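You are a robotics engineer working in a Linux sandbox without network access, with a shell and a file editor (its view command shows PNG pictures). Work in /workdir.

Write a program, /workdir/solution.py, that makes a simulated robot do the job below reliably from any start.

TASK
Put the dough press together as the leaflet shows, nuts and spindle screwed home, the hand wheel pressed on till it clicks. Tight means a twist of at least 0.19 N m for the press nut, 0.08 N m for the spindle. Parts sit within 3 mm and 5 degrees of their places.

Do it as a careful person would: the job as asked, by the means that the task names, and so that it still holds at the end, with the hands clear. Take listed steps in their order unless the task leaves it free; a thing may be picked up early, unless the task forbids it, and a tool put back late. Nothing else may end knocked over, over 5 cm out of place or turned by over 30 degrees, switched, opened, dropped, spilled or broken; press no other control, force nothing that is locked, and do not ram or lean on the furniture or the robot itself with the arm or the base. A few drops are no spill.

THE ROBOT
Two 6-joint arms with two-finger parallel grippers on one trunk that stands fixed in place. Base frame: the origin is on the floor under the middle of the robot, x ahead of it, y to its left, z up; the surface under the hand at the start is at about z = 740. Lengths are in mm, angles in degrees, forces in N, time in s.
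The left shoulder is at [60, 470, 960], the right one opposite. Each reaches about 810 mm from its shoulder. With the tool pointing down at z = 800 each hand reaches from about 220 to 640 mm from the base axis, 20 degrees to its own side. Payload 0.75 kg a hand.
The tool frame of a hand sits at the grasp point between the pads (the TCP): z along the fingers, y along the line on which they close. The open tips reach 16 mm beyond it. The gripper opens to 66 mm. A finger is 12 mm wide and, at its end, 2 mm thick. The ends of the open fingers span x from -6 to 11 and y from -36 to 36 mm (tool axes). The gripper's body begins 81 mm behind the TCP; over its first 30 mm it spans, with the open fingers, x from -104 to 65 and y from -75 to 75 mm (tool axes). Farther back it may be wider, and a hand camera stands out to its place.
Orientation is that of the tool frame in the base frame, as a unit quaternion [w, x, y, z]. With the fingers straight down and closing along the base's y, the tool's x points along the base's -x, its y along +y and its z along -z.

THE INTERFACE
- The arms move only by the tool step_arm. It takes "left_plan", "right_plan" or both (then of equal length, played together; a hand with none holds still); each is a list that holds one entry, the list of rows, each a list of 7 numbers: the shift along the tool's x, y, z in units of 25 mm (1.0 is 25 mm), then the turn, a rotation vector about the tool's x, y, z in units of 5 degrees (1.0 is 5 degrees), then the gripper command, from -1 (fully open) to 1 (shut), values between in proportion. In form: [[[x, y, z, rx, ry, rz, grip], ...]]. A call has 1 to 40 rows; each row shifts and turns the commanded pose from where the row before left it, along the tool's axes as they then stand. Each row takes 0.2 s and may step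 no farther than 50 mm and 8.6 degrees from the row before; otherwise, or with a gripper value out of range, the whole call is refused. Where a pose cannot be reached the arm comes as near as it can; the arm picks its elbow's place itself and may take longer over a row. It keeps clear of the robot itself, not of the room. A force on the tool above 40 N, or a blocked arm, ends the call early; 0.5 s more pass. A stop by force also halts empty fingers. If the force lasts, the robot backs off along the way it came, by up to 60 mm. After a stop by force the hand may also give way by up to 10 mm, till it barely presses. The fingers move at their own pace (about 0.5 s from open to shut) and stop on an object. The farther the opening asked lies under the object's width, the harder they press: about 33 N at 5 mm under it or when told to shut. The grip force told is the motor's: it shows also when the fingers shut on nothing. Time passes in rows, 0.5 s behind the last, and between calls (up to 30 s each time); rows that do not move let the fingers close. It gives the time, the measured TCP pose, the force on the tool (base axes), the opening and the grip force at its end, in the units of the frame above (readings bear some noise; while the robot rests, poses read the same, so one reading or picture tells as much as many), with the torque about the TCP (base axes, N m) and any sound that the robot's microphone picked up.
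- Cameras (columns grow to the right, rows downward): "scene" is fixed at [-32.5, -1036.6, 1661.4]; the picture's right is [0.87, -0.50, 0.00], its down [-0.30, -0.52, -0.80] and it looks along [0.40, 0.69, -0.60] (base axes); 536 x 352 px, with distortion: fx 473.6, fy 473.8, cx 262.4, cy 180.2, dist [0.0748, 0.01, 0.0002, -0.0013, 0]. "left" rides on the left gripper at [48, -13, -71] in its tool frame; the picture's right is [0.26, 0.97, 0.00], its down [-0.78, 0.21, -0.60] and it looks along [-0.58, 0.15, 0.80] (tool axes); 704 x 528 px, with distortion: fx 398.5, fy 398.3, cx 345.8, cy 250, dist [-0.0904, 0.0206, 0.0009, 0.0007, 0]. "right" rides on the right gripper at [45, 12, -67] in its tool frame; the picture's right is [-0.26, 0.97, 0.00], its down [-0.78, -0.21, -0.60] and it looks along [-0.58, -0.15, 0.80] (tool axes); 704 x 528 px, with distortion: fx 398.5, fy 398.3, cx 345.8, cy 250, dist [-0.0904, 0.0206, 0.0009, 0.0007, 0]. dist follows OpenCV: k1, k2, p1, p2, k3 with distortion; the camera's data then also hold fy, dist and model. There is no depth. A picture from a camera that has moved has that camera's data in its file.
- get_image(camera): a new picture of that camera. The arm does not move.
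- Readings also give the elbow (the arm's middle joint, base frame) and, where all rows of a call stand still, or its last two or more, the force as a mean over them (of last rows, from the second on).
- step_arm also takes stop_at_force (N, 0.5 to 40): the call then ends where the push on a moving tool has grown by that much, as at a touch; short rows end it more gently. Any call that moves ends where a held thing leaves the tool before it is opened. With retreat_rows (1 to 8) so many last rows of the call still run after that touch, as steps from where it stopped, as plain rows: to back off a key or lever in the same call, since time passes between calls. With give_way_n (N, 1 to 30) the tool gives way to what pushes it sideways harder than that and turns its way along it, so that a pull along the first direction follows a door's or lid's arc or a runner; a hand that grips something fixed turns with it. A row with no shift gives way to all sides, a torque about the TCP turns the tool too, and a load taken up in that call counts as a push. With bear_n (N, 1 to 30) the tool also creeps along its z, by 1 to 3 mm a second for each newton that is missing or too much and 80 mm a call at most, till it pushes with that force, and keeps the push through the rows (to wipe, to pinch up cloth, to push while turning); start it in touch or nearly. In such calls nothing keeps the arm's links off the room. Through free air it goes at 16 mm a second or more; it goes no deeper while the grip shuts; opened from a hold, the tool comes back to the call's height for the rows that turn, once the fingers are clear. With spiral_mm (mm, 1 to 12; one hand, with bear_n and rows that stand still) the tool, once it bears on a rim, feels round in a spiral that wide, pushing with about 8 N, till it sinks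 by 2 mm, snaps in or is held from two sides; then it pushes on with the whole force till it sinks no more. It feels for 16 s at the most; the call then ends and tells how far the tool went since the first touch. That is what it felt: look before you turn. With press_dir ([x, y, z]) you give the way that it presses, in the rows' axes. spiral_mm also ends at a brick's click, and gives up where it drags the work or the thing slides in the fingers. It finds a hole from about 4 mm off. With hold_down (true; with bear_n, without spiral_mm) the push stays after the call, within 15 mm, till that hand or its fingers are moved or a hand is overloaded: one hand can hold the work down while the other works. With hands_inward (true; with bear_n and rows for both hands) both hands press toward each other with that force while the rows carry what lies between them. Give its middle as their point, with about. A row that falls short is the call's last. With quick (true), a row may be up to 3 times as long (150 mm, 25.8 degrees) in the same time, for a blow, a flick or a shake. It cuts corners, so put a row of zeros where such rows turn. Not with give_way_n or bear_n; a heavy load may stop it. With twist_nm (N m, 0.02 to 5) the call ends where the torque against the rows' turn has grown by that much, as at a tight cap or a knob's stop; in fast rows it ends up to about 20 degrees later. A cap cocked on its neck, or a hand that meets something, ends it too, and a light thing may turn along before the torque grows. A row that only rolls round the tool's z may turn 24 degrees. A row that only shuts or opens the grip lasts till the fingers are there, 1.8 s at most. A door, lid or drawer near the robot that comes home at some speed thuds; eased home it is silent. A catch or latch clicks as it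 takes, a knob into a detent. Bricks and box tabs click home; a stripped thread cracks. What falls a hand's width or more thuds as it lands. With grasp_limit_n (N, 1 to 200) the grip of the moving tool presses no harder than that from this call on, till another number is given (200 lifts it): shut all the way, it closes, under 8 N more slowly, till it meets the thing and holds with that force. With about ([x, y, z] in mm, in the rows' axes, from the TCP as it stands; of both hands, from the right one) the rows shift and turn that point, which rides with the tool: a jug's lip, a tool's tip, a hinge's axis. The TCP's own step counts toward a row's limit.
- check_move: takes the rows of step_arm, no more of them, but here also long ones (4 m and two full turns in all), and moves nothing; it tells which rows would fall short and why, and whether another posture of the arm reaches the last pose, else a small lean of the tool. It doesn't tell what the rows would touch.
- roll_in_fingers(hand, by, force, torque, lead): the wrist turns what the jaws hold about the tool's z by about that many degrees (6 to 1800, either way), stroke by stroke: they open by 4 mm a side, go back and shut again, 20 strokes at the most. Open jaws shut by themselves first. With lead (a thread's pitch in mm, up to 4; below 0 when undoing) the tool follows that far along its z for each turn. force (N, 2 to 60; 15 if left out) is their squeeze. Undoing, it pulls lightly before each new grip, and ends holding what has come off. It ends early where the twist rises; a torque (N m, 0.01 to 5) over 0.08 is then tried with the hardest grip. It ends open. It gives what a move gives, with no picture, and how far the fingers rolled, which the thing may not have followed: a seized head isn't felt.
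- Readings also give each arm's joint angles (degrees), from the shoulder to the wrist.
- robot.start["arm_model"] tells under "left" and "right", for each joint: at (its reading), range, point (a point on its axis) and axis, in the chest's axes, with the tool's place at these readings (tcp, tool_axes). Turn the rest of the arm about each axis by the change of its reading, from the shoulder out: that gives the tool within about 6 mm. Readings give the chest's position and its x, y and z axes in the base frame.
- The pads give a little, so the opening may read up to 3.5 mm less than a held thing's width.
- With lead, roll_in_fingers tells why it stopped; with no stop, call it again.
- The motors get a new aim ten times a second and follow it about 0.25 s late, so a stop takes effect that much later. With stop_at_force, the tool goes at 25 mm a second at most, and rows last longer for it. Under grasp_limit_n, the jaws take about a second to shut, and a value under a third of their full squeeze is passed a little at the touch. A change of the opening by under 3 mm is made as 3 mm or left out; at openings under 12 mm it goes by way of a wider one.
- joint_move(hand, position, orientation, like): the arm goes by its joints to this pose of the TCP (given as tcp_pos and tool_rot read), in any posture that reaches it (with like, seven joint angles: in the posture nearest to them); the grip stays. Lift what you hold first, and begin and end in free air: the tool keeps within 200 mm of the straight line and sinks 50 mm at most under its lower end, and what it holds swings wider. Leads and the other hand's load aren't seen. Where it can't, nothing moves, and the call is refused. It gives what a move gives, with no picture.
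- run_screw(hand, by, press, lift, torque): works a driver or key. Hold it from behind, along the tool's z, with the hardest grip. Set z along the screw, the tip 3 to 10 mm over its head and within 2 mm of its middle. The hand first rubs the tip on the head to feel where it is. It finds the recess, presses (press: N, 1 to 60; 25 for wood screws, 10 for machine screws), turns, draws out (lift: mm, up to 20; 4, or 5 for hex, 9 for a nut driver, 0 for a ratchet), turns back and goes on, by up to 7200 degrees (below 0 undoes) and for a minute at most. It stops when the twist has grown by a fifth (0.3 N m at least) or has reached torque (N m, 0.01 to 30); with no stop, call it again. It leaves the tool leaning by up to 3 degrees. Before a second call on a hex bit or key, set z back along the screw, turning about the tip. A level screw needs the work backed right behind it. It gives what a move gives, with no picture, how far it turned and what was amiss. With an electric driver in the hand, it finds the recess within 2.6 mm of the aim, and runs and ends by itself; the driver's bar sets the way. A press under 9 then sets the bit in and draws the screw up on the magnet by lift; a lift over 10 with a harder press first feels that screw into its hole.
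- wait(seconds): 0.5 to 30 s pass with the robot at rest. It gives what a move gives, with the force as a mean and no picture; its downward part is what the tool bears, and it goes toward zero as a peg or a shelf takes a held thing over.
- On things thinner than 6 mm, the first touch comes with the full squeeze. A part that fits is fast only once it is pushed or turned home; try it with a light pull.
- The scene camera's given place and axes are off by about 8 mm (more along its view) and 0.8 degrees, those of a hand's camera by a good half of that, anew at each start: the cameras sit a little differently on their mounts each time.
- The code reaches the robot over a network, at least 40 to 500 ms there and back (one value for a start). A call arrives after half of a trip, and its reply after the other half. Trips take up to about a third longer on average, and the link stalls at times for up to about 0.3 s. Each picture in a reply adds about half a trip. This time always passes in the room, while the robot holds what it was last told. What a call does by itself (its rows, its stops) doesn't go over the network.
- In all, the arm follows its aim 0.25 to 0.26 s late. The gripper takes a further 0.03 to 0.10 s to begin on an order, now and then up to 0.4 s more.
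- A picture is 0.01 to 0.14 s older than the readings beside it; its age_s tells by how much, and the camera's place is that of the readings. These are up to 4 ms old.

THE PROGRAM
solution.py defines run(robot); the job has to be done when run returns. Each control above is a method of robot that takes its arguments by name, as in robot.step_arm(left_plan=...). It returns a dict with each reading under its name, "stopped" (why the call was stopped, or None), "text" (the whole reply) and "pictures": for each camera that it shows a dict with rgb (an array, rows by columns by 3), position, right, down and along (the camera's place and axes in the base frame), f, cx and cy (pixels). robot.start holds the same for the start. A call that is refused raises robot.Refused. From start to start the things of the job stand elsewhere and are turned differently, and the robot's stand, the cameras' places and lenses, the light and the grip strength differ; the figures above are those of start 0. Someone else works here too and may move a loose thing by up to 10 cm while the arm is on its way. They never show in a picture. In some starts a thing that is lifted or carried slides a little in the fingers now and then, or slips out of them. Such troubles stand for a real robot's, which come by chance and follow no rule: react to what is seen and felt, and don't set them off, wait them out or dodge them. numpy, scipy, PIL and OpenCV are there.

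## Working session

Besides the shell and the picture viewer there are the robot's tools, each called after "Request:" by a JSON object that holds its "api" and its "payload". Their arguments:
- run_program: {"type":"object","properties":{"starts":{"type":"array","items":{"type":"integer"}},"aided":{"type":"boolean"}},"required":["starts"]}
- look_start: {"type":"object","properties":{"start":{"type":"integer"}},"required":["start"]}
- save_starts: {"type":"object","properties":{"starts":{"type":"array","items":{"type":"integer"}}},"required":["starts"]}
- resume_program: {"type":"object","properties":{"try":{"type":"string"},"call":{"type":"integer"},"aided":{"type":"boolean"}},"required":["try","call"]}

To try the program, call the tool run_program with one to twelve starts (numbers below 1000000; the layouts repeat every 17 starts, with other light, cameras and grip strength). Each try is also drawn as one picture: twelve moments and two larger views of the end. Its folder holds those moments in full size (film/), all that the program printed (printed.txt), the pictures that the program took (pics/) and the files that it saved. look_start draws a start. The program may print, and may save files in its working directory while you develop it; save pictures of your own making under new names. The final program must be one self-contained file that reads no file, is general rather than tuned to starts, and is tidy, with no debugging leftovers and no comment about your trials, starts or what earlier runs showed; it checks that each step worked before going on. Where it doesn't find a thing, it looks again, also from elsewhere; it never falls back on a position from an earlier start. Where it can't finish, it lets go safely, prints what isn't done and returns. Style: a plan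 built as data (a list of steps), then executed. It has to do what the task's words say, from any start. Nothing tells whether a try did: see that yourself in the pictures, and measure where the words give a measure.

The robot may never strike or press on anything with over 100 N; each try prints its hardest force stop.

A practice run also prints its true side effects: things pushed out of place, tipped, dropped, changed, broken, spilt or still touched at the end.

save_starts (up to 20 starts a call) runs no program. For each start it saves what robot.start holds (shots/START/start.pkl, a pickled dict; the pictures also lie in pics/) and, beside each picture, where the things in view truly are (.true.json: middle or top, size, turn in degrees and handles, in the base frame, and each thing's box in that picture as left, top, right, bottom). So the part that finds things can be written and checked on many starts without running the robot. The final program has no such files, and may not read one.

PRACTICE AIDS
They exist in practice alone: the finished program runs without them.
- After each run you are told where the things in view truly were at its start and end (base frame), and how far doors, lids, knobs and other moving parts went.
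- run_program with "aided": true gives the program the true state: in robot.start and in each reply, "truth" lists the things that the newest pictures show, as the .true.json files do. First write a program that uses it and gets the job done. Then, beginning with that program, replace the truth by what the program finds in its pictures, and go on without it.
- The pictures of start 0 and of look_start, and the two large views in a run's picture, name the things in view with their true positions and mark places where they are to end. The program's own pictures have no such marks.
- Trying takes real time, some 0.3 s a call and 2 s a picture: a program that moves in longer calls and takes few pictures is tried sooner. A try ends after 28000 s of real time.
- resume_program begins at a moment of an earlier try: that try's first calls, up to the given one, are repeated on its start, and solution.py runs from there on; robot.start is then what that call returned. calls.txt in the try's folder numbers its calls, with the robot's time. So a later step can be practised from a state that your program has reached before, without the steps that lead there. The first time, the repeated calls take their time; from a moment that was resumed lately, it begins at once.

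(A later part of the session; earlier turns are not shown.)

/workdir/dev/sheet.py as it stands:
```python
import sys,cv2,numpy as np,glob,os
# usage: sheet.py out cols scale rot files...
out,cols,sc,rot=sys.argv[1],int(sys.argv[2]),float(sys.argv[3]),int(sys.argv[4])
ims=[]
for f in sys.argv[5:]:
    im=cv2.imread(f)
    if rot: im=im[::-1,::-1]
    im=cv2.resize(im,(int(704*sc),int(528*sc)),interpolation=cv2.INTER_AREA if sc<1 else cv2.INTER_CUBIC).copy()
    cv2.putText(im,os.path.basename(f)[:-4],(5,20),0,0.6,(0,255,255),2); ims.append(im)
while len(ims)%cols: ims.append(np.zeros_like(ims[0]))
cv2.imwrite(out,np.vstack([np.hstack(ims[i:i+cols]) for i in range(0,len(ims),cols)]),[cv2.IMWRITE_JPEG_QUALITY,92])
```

```bash
cd /workdir; cp -r src src_e31; cat dev/exp.py; grep -E "EXP|closed|held|stopped" runs/027_start64/log.txt | cut -c1-260 | tail -50; ls runs/027_start64
```

```text
def tell(bench, arm, tag):
    v = arm.picture(); tr = {t['name']: t for t in TRUTH.get('now') or []}
    log('EXP', tag, 't', arm.reply['t'], 'tcp', arm.pose[:3, 3], 'F', arm.reply['right_contact_force'], 'T', arm.reply['right_wrist_torque'], 'gap', arm.gap, [(k, tr[k]['centre'], tr[k].get('yaw')) for k in ('yoke', 'yoke tray') if k in tr])
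    if arm.held: measure_held(arm, v); snap(tag, v, [(YOKE, arm.pose @ arm.grip)])
def experiment(bench):
    which = int(''.join(c for c in os.getcwd().split('start')[-1].split('_')[0] if c.isdigit()) or 0)
    part, arm = bench.parts['yoke'], bench.arms['right']
    log('EXP', os.getcwd(), which)
    hold = part.holds[0]._replace(height=9, pad=(3.5, 12)); trays = [t.pose for t in bench.trays]
    for _ in range(3):
        for t in bench.trays: t.pose = None
        sc = rate(bench, arm, part, part.pose, hold, grips(hold, hold.turns), 0, True)
        tool = shift(x=-14 * np.sign(part.pose[1, 0])) @ grips(hold, hold.turns)[np.unravel_index(sc.argmax(), sc.shape)]
        for t, p in zip(bench.trays, trays): t.pose = p
        if take(bench, part, Grip(0, arm, hold, tool)): break
    tell(bench, arm, 'lifted')
    mode = MODES[bench.robot.start['left_tcp_pos'][0] and len(glob.glob('/workdir/nothing')) or 0] if False else None
    for k in range(2):
        arm.take(bench.robot.wait(seconds=20)); tell(bench, arm, 'wait')
    arm.glide(shift(z=-15) @ arm.pose, 0.1, free=False); tell(bench, arm, 'lower')
    for axis, amp in ((3, 8), (3, 16), (5, 12), (4, 10)):
        base = forward('right', arm.aim) @ arm.grip
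        for k in range(3):
            for s in (1, -1) * 3:
                arm.glide(base @ nudge(np.eye(6)[axis] * s * amp) @ inv(arm.grip), 0.6, free=False)
            arm.glide(base @ inv(arm.grip), 0.4, free=False)
            tell(bench, arm, 'rock%d_%d' % (axis, amp))
PLAN[1:] = [PLAN[2], ('experiment', experiment)]; TRIES = 1
EXP /workdir/runs/027_start64 64
  closed yoke 25.4 29.3 [-1.   -0.11  0.46 -0.46  0.15  0.3 ]
  held yoke 0.82 159.0 [ 1.21 -0.2   0.67 -1.09 -1.53 -0.09]
  snap s005_held
EXP lifted t 86.2 tcp [ 595.33 -182.82  766.01] F [25.5, 8.8, -14.8] T [0.21, -0.27, 0.01] gap 25.4 [('yoke', [598.0, -170.0, 756.0], -91.0), ('yoke tray', [510.0, -285.0, 753.0], -91.0)]
  held yoke 0.83 159.0 [ 0.01 -0.06  0.01 -0.23 -0.07 -0.04]
EXP wait t 108.0 tcp [ 596.28 -184.16  771.02] F [9.0, 3.4, -9.4] T [0.1, -0.11, 0.09] gap 25.4 [('yoke', [598.0, -172.0, 761.0], -91.0), ('yoke tray', [511.0, -286.0, 756.0], -91.0)]
  held yoke 0.83 159.0 [ 0.09  0.01  0.08 -0.04 -0.43  0.02]
EXP wait t 129.2 tcp [ 597.23 -184.35  774.4 ] F [4.6, 1.2, -6.3] T [0.03, -0.06, 0.04] gap 25.4 [('yoke', [599.0, -172.0, 765.0], -92.0), ('yoke tray', [511.0, -286.0, 757.0], -92.0)]
  held yoke 0.83 160.0 [ 0.03 -0.    0.   -0.05 -0.17 -0.02]
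EXP lower t 131.6 tcp [ 598.55 -184.48  764.88] F [4.4, -0.7, 11.1] T [-0.04, 0.56, 0.18] gap 25.4 [('yoke', [601.0, -172.0, 755.0], -92.0), ('yoke tray', [512.0, -285.0, 752.0], -92.0)]
  held yoke 0.81 159.0 [-0.11  0.01 -0.09  0.63  0.59 -0.06]
EXP rock3_8 t 150.2 tcp [ 599.79 -184.87  764.28] F [-17.3, -7.3, 5.8] T [0.16, -0.33, -0.16] gap 25.4 [('yoke', [602.0, -172.0, 755.0], -92.0), ('yoke tray', [513.0, -286.0, 752.0], -92.0)]
  held yoke 0.8 140.0 [ 0.01 -0.    0.65  0.81  0.26 -0.23]
EXP rock3_8 t 168.8 tcp [ 598.48 -185.96  761.93] F [-15.1, -4.5, 7.1] T [0.16, -0.31, -0.14] gap 25.4 [('yoke', [601.0, -174.0, 755.0], -92.0), ('yoke tray', [511.0, -286.0, 752.0], -92.0)]
  held yoke 0.81 138.0 [-0.29 -0.03  2.08  0.25 -0.14 -0.4 ]
EXP rock3_8 t 187.4 tcp [ 599.55 -185.19  760.77] F [-18.7, -6.9, 6.8] T [0.16, -0.39, -0.28] gap 25.4 [('yoke', [602.0, -173.0, 755.0], -92.0), ('yoke tray', [512.0, -286.0, 752.0], -92.0)]
  held yoke 0.81 138.0 [-0.23 -0.03  1.4  -0.27  0.09 -0.17]
    send 15 192.0 lag [ -3.63  20.12 -42.13  -6.62  42.94  25.07] ['stopped in row 3 (right hand): the force on the tool passed its limit at 40 N (the readings are from after the stop); the commanded pose is now the measured one']
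    send 6 193.7 lag [-0.01  2.98  4.33 -0.78 -1.52 -2.71] ['stopped in row 5 (right hand): the force on the tool passed its limit at 40 N (the readings are from after the stop); the commanded pose is now the measured one']
    send 15 202.2 lag [ -3.62  19.8  -43.75  -6.58  43.65  25.99] ['stopped in row 3 (right hand): the force on the tool passed its limit at 40 N (the readings are from after the stop); the commanded pose is now the measured one']
EXP rock3_16 t 205.2 tcp [ 604.67 -183.38  773.65] F [27.5, 10.1, -12.8] T [-0.12, 0.34, 0.04] gap 25.4 [('yoke', [608.0, -172.0, 758.0], -93.0), ('yoke tray', [517.0, -284.0, 754.0], -93.0)]
  held yoke 0.34 132.0 [ 1.29 -0.54 -0.55  0.67 -6.32 -0.77]
  held yoke 0.81 146.0 [ -0.5    0.03 -10.11   0.29   0.79  -0.  ]
    send 10 208.4 lag [ 0.66 -0.14  2.79 -1.97 -2.4  -2.26] ['stopped in row 7 (right hand): the held thing left the tool; the commanded pose is now the measured one']
calls.txt
film
film.png
log.txt
pics
printed.txt
s001_survey.jpg
s002_survey.jpg
s003_yoke.jpg
s004_yoke.jpg
s005_held.jpg
s006_lifted.jpg
s007_wait.jpg
s008_wait.jpg
s009_lower.jpg
s010_rock3_8.jpg
s011_rock3_8.jpg
s012_rock3_8.jpg
s013_rock3_16.jpg
snaps.pkl
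solution.py
state_00.pkl
state_01.pkl
state_02.pkl
state_03.pkl
```

```bash
cd /workdir; wc -l src/*
```

```text
   167 src/10_math.py
   236 src/20_shapes.py
   198 src/30_view.py
   213 src/40_arm.py
   116 src/50_gauge.py
   125 src/55_things.py
   268 src/60_bench.py
    51 src/65_grips.py
    66 src/70_setup.py
   226 src/75_carry.py
   160 src/80_stand.py
   259 src/85_seat.py
    75 src/90_plan.py
  2160 total
```

```bash
cd /workdir; python dev/sheet.py /tmp/a.jpg 3 0.7 0 runs/027_start64/s003_yoke.jpg runs/027_start64/s004_yoke.jpg runs/027_start64/s006_lifted.jpg runs/027_start64/s008_wait.jpg runs/027_start64/s012_rock3_8.jpg runs/027_start64/s013_rock3_16.jpg; cat runs/027_start64/printed.txt | tail -20 | cut -c1-600
```

```text
Trying to experiment: the yoke slipped out of the fingers
Not done: experiment
```

View /tmp/a.jpg

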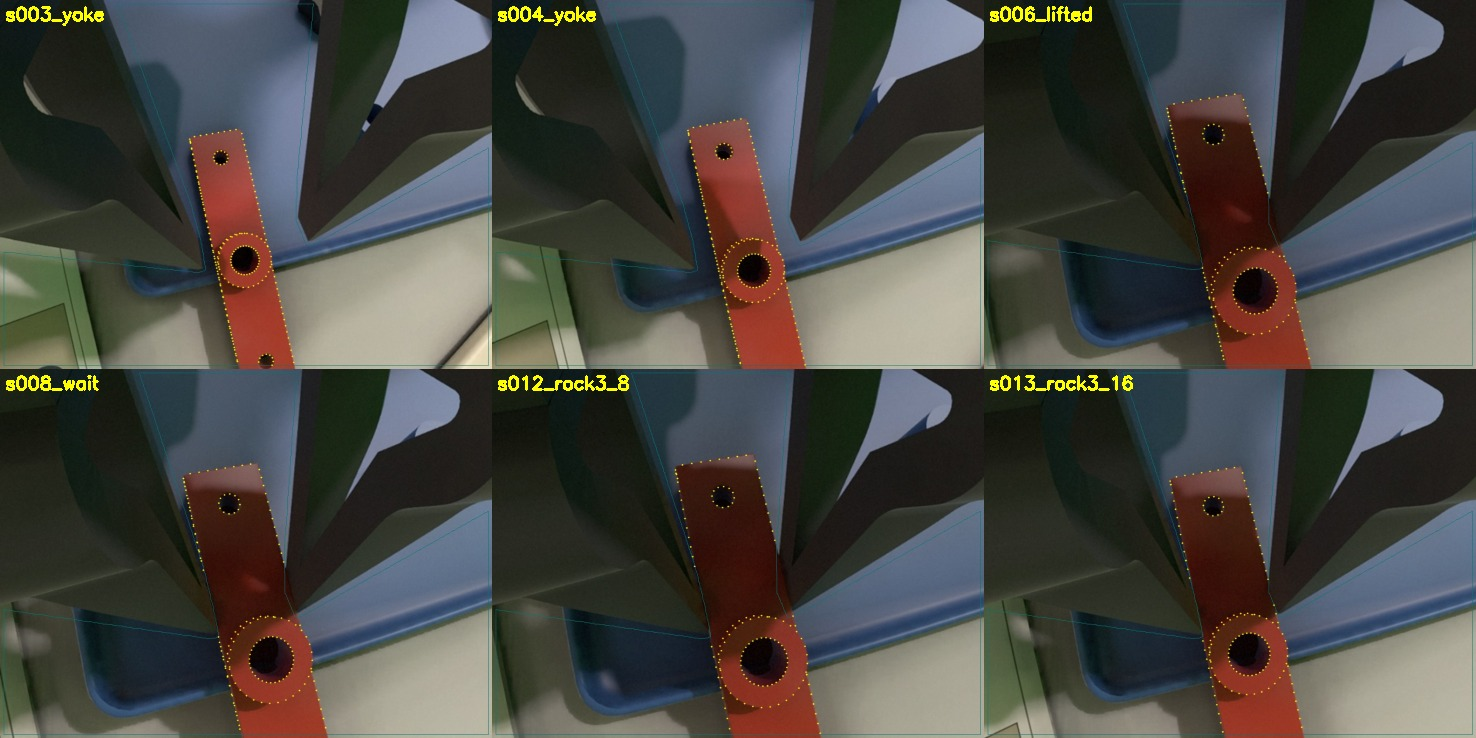

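```bash
cd /workdir; python -c "import mujoco" 2>&1; cat src/40_arm.py src/60_bench.py
```

```text
# ---------------------------------------------------------------- one arm

STIFFNESS = np.array([43, 265, 227, 10.3, 37, 10.4])  # of the joints, in N m a radian


class Trouble(Exception):
    """A step did not work out."""


class Arm:
    """Moves one arm along joint paths.  The readings are off by self.error: six joint angles, then a nudge of the
    camera on its mount.  Friction leaves each joint behind its command, by self.lag[0] when it last turned
    backward and by self.lag[1] when it last turned forward; the commands make up for that."""

    def __init__(self, robot, hand):
        self.robot, self.hand, self.error = robot, hand, np.zeros(12)
        self.opening, self.held, self.hold, self.grip, self.clicks = FULL_OPENING, None, None, None, 0
        self.lag = np.array([[0.25, 1.0, 0.45, 0.1, 0.25, 0.2], [-0.2, -0.4, -0.45, -0.3, -0.25, -0.2]])
        self.take(robot.start)
        self.told_mount = inv(forward(hand, self.reading)) @ View(robot.start['pictures'][hand]).told
        self.way, self.command, self.lost, self.parked = np.zeros(6), self.reading.copy(), True, False

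    def take(self, reply):
        self.reply, self.gap = reply, reply[self.hand + '_finger_gap']
        told = frame(from_quaternion(reply[self.hand + '_tool_rot']), reply[self.hand + '_tcp_pos'])
        self.reading = inverse(self.hand, told)
        self.clicks += any(sound in str(reply.get('heard')) for sound in ('click', 'snap'))
        return reply

    @property
    def q(self):
        return self.reading + self.error[:6]

    @property
    def pose(self):
        return forward(self.hand, self.q)

    @property
    def mount(self):
        return self.told_mount @ nudge(self.error[6:])

    def camera(self, view, error=None):
        error = self.error if error is None else error
        return forward(self.hand, view.reading + error[:6]) @ self.told_mount @ nudge(error[6:])

    def picture(self, masked=True):
        view = View(self.robot.get_image(camera=self.hand)['pictures'][self.hand])
        view.arm, view.reading = self, inverse(self.hand, view.told @ inv(self.told_mount))
        self.reading = view.reading
        if masked:
            view.mask_fingers(inv(self.mount), self.gap + 2 * (self.opening == 0))
        return view

    def check_hold(self):
        if self.held and self.gap < self.hold.width - 7:
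            part, self.held, self.opening = self.held, None, self.hold.opening
            part.lose(self.pose[:3, 3])
            raise Trouble('the %s slipped out of the fingers' % part.name)

    def behind(self, way):
        return self.lag.mean(0) + way * (self.lag[1] - self.lag[0]) / 2

    @property
    def aim(self):
        """Where the joints would come to rest in free air."""
        return self.command + self.behind(self.way) + self.error[:6]

    def leverage(self, q, joints=3):
        """How the tool's point moves with each of the first joints."""
        return (forward(self.hand, q + 0.01 * np.eye(6)[:joints])[:, :3, 3] - forward(self.hand, q)[:3, 3]).T / 0.01

    def send(self, commands, **options):
        """Plays one row for each set of joint angles.  False if the arm was stopped."""
        poses = forward(self.hand, np.vstack([self.command, commands]))
        rows, grip = [], float(np.clip(1 - 2 * self.opening / FULL_OPENING, -1, 1))
        for a, b in zip(poses, poses[1:]):
            step = between(a, b).round(7)
            pieces = int(max(norm(step[:3]) / 48, norm(step[3:]) / 8.4)) + 1 if step[:5].any() else 1 + int(abs(step[5]) / 24)
            part = nudge(step / pieces)[:3, :3].T
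            for k in range(pieces):
                ahead = np.linalg.matrix_power(part, k) @ step[:3]
                rows.append((np.r_[ahead / 25, step[3:] / 5] / pieces).tolist() + [grip])
        for first in range(0, len(rows), 40):
            reply = self.take(self.robot.step_arm(**{self.hand + '_plan': [rows[first:first + 40]]}, **options))
            log('    send', len(rows), reply['t'], 'lag', self.reading - commands[-1], extra(reply))  #dbg
            if reply['stopped'] or 'out of reach' in reply['text']:
                self.forget_command()
                self.check_hold()
                return False
        self.command = np.array(commands[-1])
        self.check_hold()
        return True

    def forget_command(self):
        self.command, self.way, self.lost = self.reading.copy(), np.zeros(6), True

    def regain(self):
        """Gives the arm a command that is known: the pose where it stands."""
        aim = self.reading - self.behind(0)
        T = forward(self.hand, aim)
        try:
            self.take(self.robot.joint_move(hand=self.hand, position=T[:3, 3].tolist(), orientation=to_quaternion(T[:3, :3])))
            log('    regain', self.reading - aim, extra(self.reply))  #dbg
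        except self.robot.Refused:
            log('    regain refused')  #dbg
            return
        self.command, self.way, self.lost = aim, np.zeros(6), False

    def follow(self, path, pace=1.0, free=True, **options):
        """Goes through the joint angles of path, easing in and out; pace 1 is about 200 mm a second."""
        path = np.vstack([self.aim, path])
        poses = forward(self.hand, path)
        turns = lean(inv(poses[:-1]) @ poses[1:]) / 7
        moves = norm(np.diff(poses[:, :3, 3], axis=0), axis=1) / 42
        clock = np.r_[0, np.cumsum(np.max([turns, moves, abs(np.diff(path, axis=0)).max(1) / 7.5], 0) / pace + 1e-9)]
        speed = np.ones(int(clock[-1]) + 2 + min(2, int(clock[-1])))
        speed[0], speed[-2:] = 0.5, (0.5, 0.2)
        commands, last = [], path[0]
        for t in np.cumsum(speed) / speed.sum() * clock[-1]:
            q = np.array([np.interp(t, clock, column) for column in path.T])
            self.way, last = np.clip(self.way + (q - last) / 0.08, -1, 1), q
            commands.append(q - self.error[:6] - self.behind(self.way))
        if not self.send(commands, **options):
            return False
        if free and not self.lost:
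            self.learn_lag()
        return True

    def learn_lag(self):
        miss = np.linalg.solve(self.leverage(self.q), self.pose[:3, 3] - forward(self.hand, self.aim)[:3, 3])
        if abs(miss).max() > 2.5:
            self.lost = True
            return
        share = np.clip(1 + np.outer((-1, 1), self.way[:3]), 0, 1)
        self.lag[:, :3] += 0.8 * share * miss
        short = np.maximum(0.2 - (self.lag[0, :3] - self.lag[1, :3]), 0)
        self.lag[:, :3] += (1 - share) * np.outer((1, -1), short)

    def line(self, T, start=None):
        """Joint angles along the straight way to the pose T."""
        start = forward(self.hand, self.aim) if start is None else start
        step = between(start, T)
        shares = np.linspace(0, 1, int(max(norm(step[:3]) / 10, norm(step[3:]) / 4)) + 2)[1:]
        return joints_for(self.hand, start @ nudge(np.outer(shares, step)), 3)

    def glide(self, T, pace=0.3, **options):
        return self.follow(self.line(T), pace, **options)

    def miss(self, T):
        """How far the tool's point, or the foot of what it holds, is from where it would be at T."""
        return ((T - self.pose) @ (self.grip if self.held else np.eye(4)))[:3, 3]

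    def budge(self, step):
        """Shifts the commanded pose, without making up for friction."""
        shares = 1 - np.linspace(1, 0, 5 + int(norm(step) / 4))[1:] ** 1.5
        return self.send(joints_for(self.hand, frame(p=np.outer(shares, step)) @ forward(self.hand, self.command), 5))

    def steer(self, T):
        """Goes straight to T, and makes up for what the readings then show to be missing."""
        self.glide(T, 0.12, free=False)
        for _ in range(3):
            log('   steer', self.miss(T), between(self.pose, T)[3:])  #dbg
            if norm(self.miss(T)) > 1.2:
                self.budge(0.7 * self.miss(T))

    def creep(self, T, rises, within=1.5):
        """Comes down on T by way of the rises above it, and steers by the readings."""
        for k, rise in enumerate([*rises, *[rises[-1]] * 2]):
            miss = self.miss(shift(z=rise) @ T)
            log('   creep', rise, miss)  #dbg
            if k >= len(rises) and norm(miss[:2]) < within and miss[2] > -1.5:
                break
            self.budge(np.r_[0.7 * miss[:2], min(0.8 * miss[2], 0)])

    def yielding(self, force):
        """By how much the joints give under a force at the tool's point."""
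        return np.degrees(np.degrees(self.leverage(self.q, 6)).T @ force / 1000 / STIFFNESS)

    def press(self, most):
        """Bears down harder and harder until something clicks."""
        rest, clicks = self.command.copy(), self.clicks
        for force in range(8, most + 1, 4):
            if not self.send(np.linspace(self.command, rest + self.yielding((0, 0, -force)), 4)[1:]):
                return
            log('  press', force, self.pose[:3, 3], self.reply[self.hand + '_contact_force'], extra(self.reply))  #dbg
            if self.clicks > clicks:
                break
        self.send(np.linspace(self.command, rest, 4)[1:])

    def roll(self, angle, step=23.5, **options):
        """Turns the wrist about the tool's z; a positive angle screws in."""
        angles = np.linspace(0, -SIDE[self.hand] * angle, int(np.ceil(abs(angle) / step)) + 1)[1:]
        return self.send(self.command + np.outer(angles, np.eye(6)[5]), **options)

    @property
    def rolled(self):
        return -SIDE[self.hand] * self.command[5]

    @property
    def twist(self):
        """The torque with which the wrist screws in."""
        return -self.pose[:3, 2] @ self.reply[self.hand + '_wrist_torque']

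    def set_opening(self, opening, **options):
        self.opening = opening
        return self.send([self.command] * 3, **options)

    def feel(self, force, width):
        """Bears down and feels round for an opening."""
        self.send([self.command] * 3, bear_n=force, spiral_mm=width, press_dir=(-self.pose[2, :3]).tolist())
        self.forget_command()


# ---------------------------------------------------------------- the bench: what stands where, and ways through it

ROBOT_FRONT, ROBOT_TOP, CRUISE = 185, 835, 822
PLATFORM = Shape(900, 95, Box((-300, -700, 0), (ROBOT_FRONT, 700, ROBOT_TOP - TABLE), 'T', step=100))
LOOKOUTS = [((520, 380), 400, 0), ((520, 200), 400, 0), ((330, 290), 380, -15), ((330, 110), 380, -15), ((500, 0), 440, 10)]
STAND_VIEWS = [(300, 10, 0), (300, 10, 60), (350, 32, 0), (300, 10, -60)]


class Bench:
    def __init__(self, robot):
        self.robot = robot
        self.arms = {hand: Arm(robot, hand) for hand in SIDE}
        self.gauge, self.stand_found, self.stand_touched = Gauge(list(self.arms.values())), False, False
        self.parts = {part.name: part for part in parts()}
        self.trays = [Thing(hand + ' tray', TRAY, hand, least=0.35) for hand in SIDE]
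        self.socket = Thing('socket', SOCKET, 'right', least=0.55)
        self.things = [*self.trays, *self.parts.values(), self.socket]

    def mounted(self, skip=None):
        """The parts on the press, with their poses in the stand's frame."""
        return [(part.shape, part.seat) for part in self.parts.values() if part.seat is not None and part is not skip]

    def solids(self, skip=None):
        """The shape and pose of all that stands on the table."""
        found = [(TRAY_RIM if thing.shape is TRAY else thing.shape, thing.pose) for thing in self.things
                 if thing.pose is not None and thing.seat is None and thing is not skip]
        if self.stand_found:
            found += [(shape, self.gauge.stand @ seat) for shape, seat in [(STAND, np.eye(4)), *self.mounted(skip)]]
        return found

    @property
    def far_edge(self):
        """Where the leaflet may begin, behind the trays."""
        return max([tray.middle[0] + 152 for tray in self.trays if tray.pose is not None], default=690)

    def clearance(self, tools, balls, solids, floor=TABLE):
        """At each of the tool's poses, how far the balls that ride on it keep from the room."""
        P, r = apply(tools, balls[:, :3]), balls[:, 3]
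        room = np.minimum(P[..., 2] - floor, 0.94 * (self.far_edge - P[..., 0]) + 0.34 * (P[..., 2] - TABLE))
        for shape, pose in [(PLATFORM, shift(z=TABLE)), *solids]:
            near = (norm(P[..., :2] - pose[:2, 3], axis=-1) - r < shape.radius + shape.height * np.sin(np.radians(lean(pose))) + 30) \
                & (P[..., 2] - r < pose[2, 3] + shape.height + min(shape.radius, 26) + 5)
            if near.any():
                room[near] = np.minimum(room[near], shape.distance(apply(inv(pose), P[near])))
        return np.minimum((room - r).min(-1), 30)

    def balls(self, arm):
        balls = hand_balls(arm.hand, max(arm.opening, arm.gap))
        if arm.held:
            rim = apply(arm.grip, arm.held.shape.rim[::max(1, len(arm.held.shape.rim) // 45)])
            balls = np.vstack([balls, np.c_[rim, np.zeros(len(rim))]])
        return balls

    @property
    def at_work(self):
        return min(self.arms.values(), key=lambda arm: arm.parked)

    def other(self, arm):
        return next(one for one in self.arms.values() if one is not arm)

    def route(self, arm, goal):
        """Joint angles that lead straight up, across and straight down to the goal."""
        balls, solids, rises = self.balls(arm), self.solids(), np.arange(0, 261, 10.0)
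        columns = [joints_for(arm.hand, frame(p=np.outer(rises, (0, 0, 1))) @ T) for T in (arm.pose, goal)]
        costs = []
        for column in columns:
            tools = forward(arm.hand, column)
            room, low = self.clearance(tools, balls, solids), (apply(tools, balls[:, :3])[..., 2] - balls[:, 3]).min(1)
            costs.append(4 * np.maximum(min(room[0], 3) - 1 - np.minimum.accumulate(room), 0) + 0.02 * rises
                         + np.maximum(18 - room, 0) + 0.3 * np.maximum(CRUISE - low, 0))
        choices = [(costs[0][i] + costs[1][j], i, j) for i in range(0, len(rises), 2) for j in range(0, len(rises), 2)]
        best = None
        for cost, i, j in sorted(choices):
            if best and cost >= best[0]:
                break
            across = np.linspace(columns[0][i], columns[1][j], 16)
            room = self.clearance(forward(arm.hand, across), balls, solids).min()
            if best is None or cost + max(18 - room, 0) < best[0]:
                best = cost + max(18 - room, 0), room, columns[0][:i + 1], across, columns[1][j::-1]
        log('  route', arm.hand, goal[:3, 3], 'cost', best[0], 'room', best[1], len(best[2]), len(best[4]))  #dbg
        if best[1] < 2:
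            raise Trouble('no free way for the %s hand' % arm.hand)
        return best[2:]

    def go(self, arm, goal):
        """Takes the hand through free air to the goal, with the other hand out of the way."""
        self.park(self.other(arm))
        arm.parked = False
        self.travel(arm, goal)

    def travel(self, arm, goal):
        for _ in range(3):
            up, across, down = self.route(arm, goal)
            if arm.lost and len(up) > 1:
                arm.follow(up, 0.4)
                up = up[:0]
            if arm.lost:
                arm.regain()
            paces = np.r_[np.linspace(0.25, 0.8, len(up)), np.full(len(across), 0.7 if arm.held else 1), np.linspace(0.8, 0.25, len(down))]
            if arm.follow(np.vstack([up, across, down]), paces):
                return
        raise Trouble('the %s arm is held up' % arm.hand)

    def park(self, arm):
        if not arm.parked:
            self.travel(arm, pointing(arm.hand, (320, 430 * SIDE[arm.hand], 1020)))
            arm.parked, arm.opening = True, 0 if arm.held else FULL_OPENING

    def viewpoint(self, arm, point, distance, pitch=0, roll=0, row=-0.2):
        """A pose within reach from which the hand's camera sees the point."""
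        for more in range(0, 60, 4):
            T = pointing(arm.hand, point, pitch + more, roll)
            T[:3, 3] -= T[:3, :3] @ (arm.mount @ [0, row * (distance + more), distance + more, 1])[:3]
            if slack(inverse(arm.hand, T)) > 1 and self.clearance(T[None], self.balls(arm), self.solids())[0] > 20:
                return T
        return None

    def look(self, arm, *where):
        """A picture from a viewpoint; empty fingers open wide for it."""
        opening, arm.opening = arm.opening, arm.opening if arm.held else FULL_OPENING
        T = self.viewpoint(arm, *where)
        wide, arm.opening = arm.opening, opening
        if T is not None:
            self.go(arm, T)
            if arm.opening != wide:
                arm.set_opening(wide)
        return arm.picture()

    def landmark(self, arm):
        """The shape by which the stand is told, and what may hide it, in the stand's frame."""
        yoke = self.parts['yoke']
        hiding = [(arm.held.shape, inv(self.gauge.stand) @ arm.pose @ arm.grip)] if arm.held else []
        return STAND if yoke.seat is None else YOKED_STAND, self.mounted(yoke) + hiding

    def see_stand(self, view):
        """The stand's pose as this picture shows it, or None."""
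        match = self.gauge.see_stand(view, *self.landmark(view.arm))
        self.stand_touched &= match is None
        return match and view.arm.camera(view) @ match.pose

    def touch_stand(self):
        self.gauge.loosen(1.5)
        self.stand_touched = True

    def free_spots(self, spots, radius, skip=None):
        """Those of the spots where a thing of this radius has room beside the known ones."""
        spots = spots[(spots[:, 0] > ROBOT_FRONT + radius) & (spots[:, 0] < self.far_edge + 10 - radius)]
        for shape, pose in self.solids(skip):
            if shape is not TRAY_RIM:
                spots = spots[shape.distance(apply(inv(pose), np.c_[spots, np.full(len(spots), TRAY_FLOOR + 6)])) > radius]
        return spots

    def off_trays(self, spots):
        """How far the spots lie outside the trays' rims; less than 0 on a tray."""
        inside = [abs((spots - tray.pose[:2, 3]) @ tray.pose[:2, :2]) for tray in self.trays if tray.pose is not None]
        return np.min([np.full(len(spots), 999.0)] + [combine(one[:, 0] - 140, one[:, 1] - 125) for one in inside], 0)

    def lies(self, part, spots):
        """How a part may lie over the spots.  One that has fallen may also be on the stand, or lean on something."""
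        sizes, floor = (part.shape.radius, part.shape.height / 2), (TABLE + TRAY_FLOOR) / 2
        free = self.free_spots(spots, min(sizes) - 5, part)
        if not part.dropped:
            return [(part.shape.rests[:1], free, floor, 0.5)]
        on_stand = spots[plate_distance(self.gauge.state[None, 24:], spots) < 0]
        P = np.c_[spots, np.full(len(spots), TRAY_FLOOR + 6)]
        room = np.min([shape.distance(apply(inv(pose), P)) for shape, pose in self.solids(part)], 0)
        levels = [RING_FLOOR, CRADLE_TOP] + [POST_TOP + YOKE_BAR] * (self.parts['yoke'].seat is not None)
        return [*[([tilt], free, floor, 0.5) for tilt in part.shape.rests],
                *[(part.shape.rests, on_stand, TABLE + level, 3) for level in levels],
                (range(15, 170, 15 if len(spots) < 1000 else 30), spots[(room > -15) & (room < max(sizes) + 5)], floor, 8)]

    def is_taken(self, thing, pose):
        """Whether something else fills the room that the thing would take at this pose."""
        core = apply(pose, thing.shape.core)
        return any((shape.distance(apply(inv(T), core)) < -0.5).mean() > 0.3 for shape, T in self.solids(thing))

    def sightings(self, thing, views, around=None, reach=0):
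        """Searches the views for the thing; the best sighting comes first."""
        if thing.shape is TRAY:
            spots = grid(np.arange(420, 640, 8.0), SIDE[thing.hand] * np.arange(110, 480, 8.0))
            lies, yaws = [([0], spots, TABLE + 2, 0.5)], np.arange(-20, 21, 4)
        else:
            spots = grid(np.arange(190, 790, 4.0), np.arange(-680, 680, 4.0))
            if around is not None:
                spots = spots[norm(spots - around[:2], axis=1) < reach]
            for wrong in thing.mistaken:
                spots = spots[norm(spots - wrong[:2], axis=1) > 15]
            lies, yaws = self.lies(thing, spots), None
        found = [one for view in views for lie in lies for one in search(view, thing.shape, *lie, self.solids(thing), yaws)
                 if thing.believes(one) and one.paint >= 0.55]
        if thing.shape is TRAY:
            return sorted(found, key=lambda one: -sum(agreement(view, TRAY, one.pose) for view in views))
        found = [one for one in found if not self.is_taken(thing, one.pose)]
        found.sort(key=lambda one: -(weight(one) if thing.dropped else one.merit) - 0.1 * (self.off_trays(one.pose[None, :2, 3])[0] < 0))
        log('  find', thing.name, [(one.pose[:3, 3].round().tolist(), round(lean(one.pose)), *np.round(one[1:], 2).tolist()) for one in found[:3]])  #dbg
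        return found

    def find(self, thing, *where):
        for sighting in self.sightings(thing, *where)[:1]:
            thing.pose = sighting.pose

    def measure(self, part, view, sigma):
        """Measures a loose part from near by, and gives the sighting if it is to be believed.  Where its place is
        known only roughly, it may as well lie the other way round; one that has fallen may lean on something."""
        others = self.solids(part)
        best = sight(view, part.shape, part.pose, sigma, others, min(sigma, 3))
        log('  loose', part.name, round(lean(part.pose)), best[1:], between(part.pose, best.pose))  #dbg
        for other in self.sightings(part, [view], part.middle, 45)[:1] if sigma > 5 else []:
            if weight(other) > weight(best) + 0.05 or not part.believes(best):
                best = other
        if part.dropped or part.shape is SPINDLE:
            other = sight(view, part.shape, best.pose, 2, others, 4, 8)
            log('  leaning', round(lean(other.pose)), other[1:])  #dbg
            best = other if other.quality > best.quality + 0.08 else best
        snap(part.name, view, [(part.shape, best.pose)])  #dbg
        if part.dropped: log('  measured', part.name, apply(best.pose, (0, 0, part.shape.height / 2)), round(lean(best.pose)), best[1:], 'truly', truly(part))  #dbg
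        if not part.believes(best):
            return None
        part.pose = best.pose
        part.last = part.middle
        return best

    def inspect(self, arm, part):
        """Takes a close look at what may be the part.  One that has fallen should show alike from a second side."""
        first = self.measure(part, self.look(arm, part.middle, 175, 0, 0, -0.05), 7)
        if not first or not part.dropped:
            return first
        for roll in (75, -75):
            view = self.look(arm, part.middle, 175, 0, roll, -0.05)
            second = sight(view, part.shape, first.pose, 2.5, self.solids(part), 2.5, 2)
            log('  second side', second[1:], between(first.pose, second.pose))  #dbg
            snap('side', view, [(part.shape, second.pose)])  #dbg
            if part.believes(second) and norm(between(first.pose, second.pose)[:3]) < 8:
                return first
        return first._replace(quality=0, merit=first.merit - 1)

    def lookouts(self, part):
        """The arms and ways of looking for a part: about where it was last, then all over the table."""
        arms = sorted(self.arms.values(), key=lambda arm: (arm.parked, arm.hand != part.hand))
        if part.last is not None:
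            spot = (*part.last[:2], TABLE + 10)
            near = [arm for arm in arms if norm(spot - SHOULDER[arm.hand]) < 780]
            yield from ((arm, spot, *way) for arm in near for way in ((280, 0, 0), (340, 0, 60), (300, 25, -60)))
        for arm in sorted(arms, key=lambda arm: arm.hand != part.hand):
            yield from ((arm, (x, SIDE[arm.hand] * y, TABLE + 10), distance, pitch, 0, -0.12) for (x, y), distance, pitch in LOOKOUTS)

    def look_for(self, part):
        """Searches for a part, and takes a closer look at all that may be it."""
        maybe, seen = [], []
        for arm, *where in self.lookouts(part):
            part.pose = None
            view = self.look(arm, *where)
            snap('lookout', view, [])  #dbg
            for sighting in self.sightings(part, [view])[:2]:
                part.pose = sighting.pose
                if all(norm(part.middle - spot) > 20 for spot in seen):
                    seen.append(part.middle)
                    near = arm if norm(part.middle - SHOULDER[arm.hand]) < 740 else self.arms['left' if part.middle[1] > 0 else 'right']
                    close = self.inspect(near, part)
                    if close and part.is_sure(close):
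                        return
                    maybe += [close] * bool(close)
        part.pose, part.dropped = max(maybe, key=lambda one: one.merit).pose if maybe else None, True
        if not maybe:
            part.mistaken = []
            raise Trouble('the %s is nowhere to be seen' % part.name)
```

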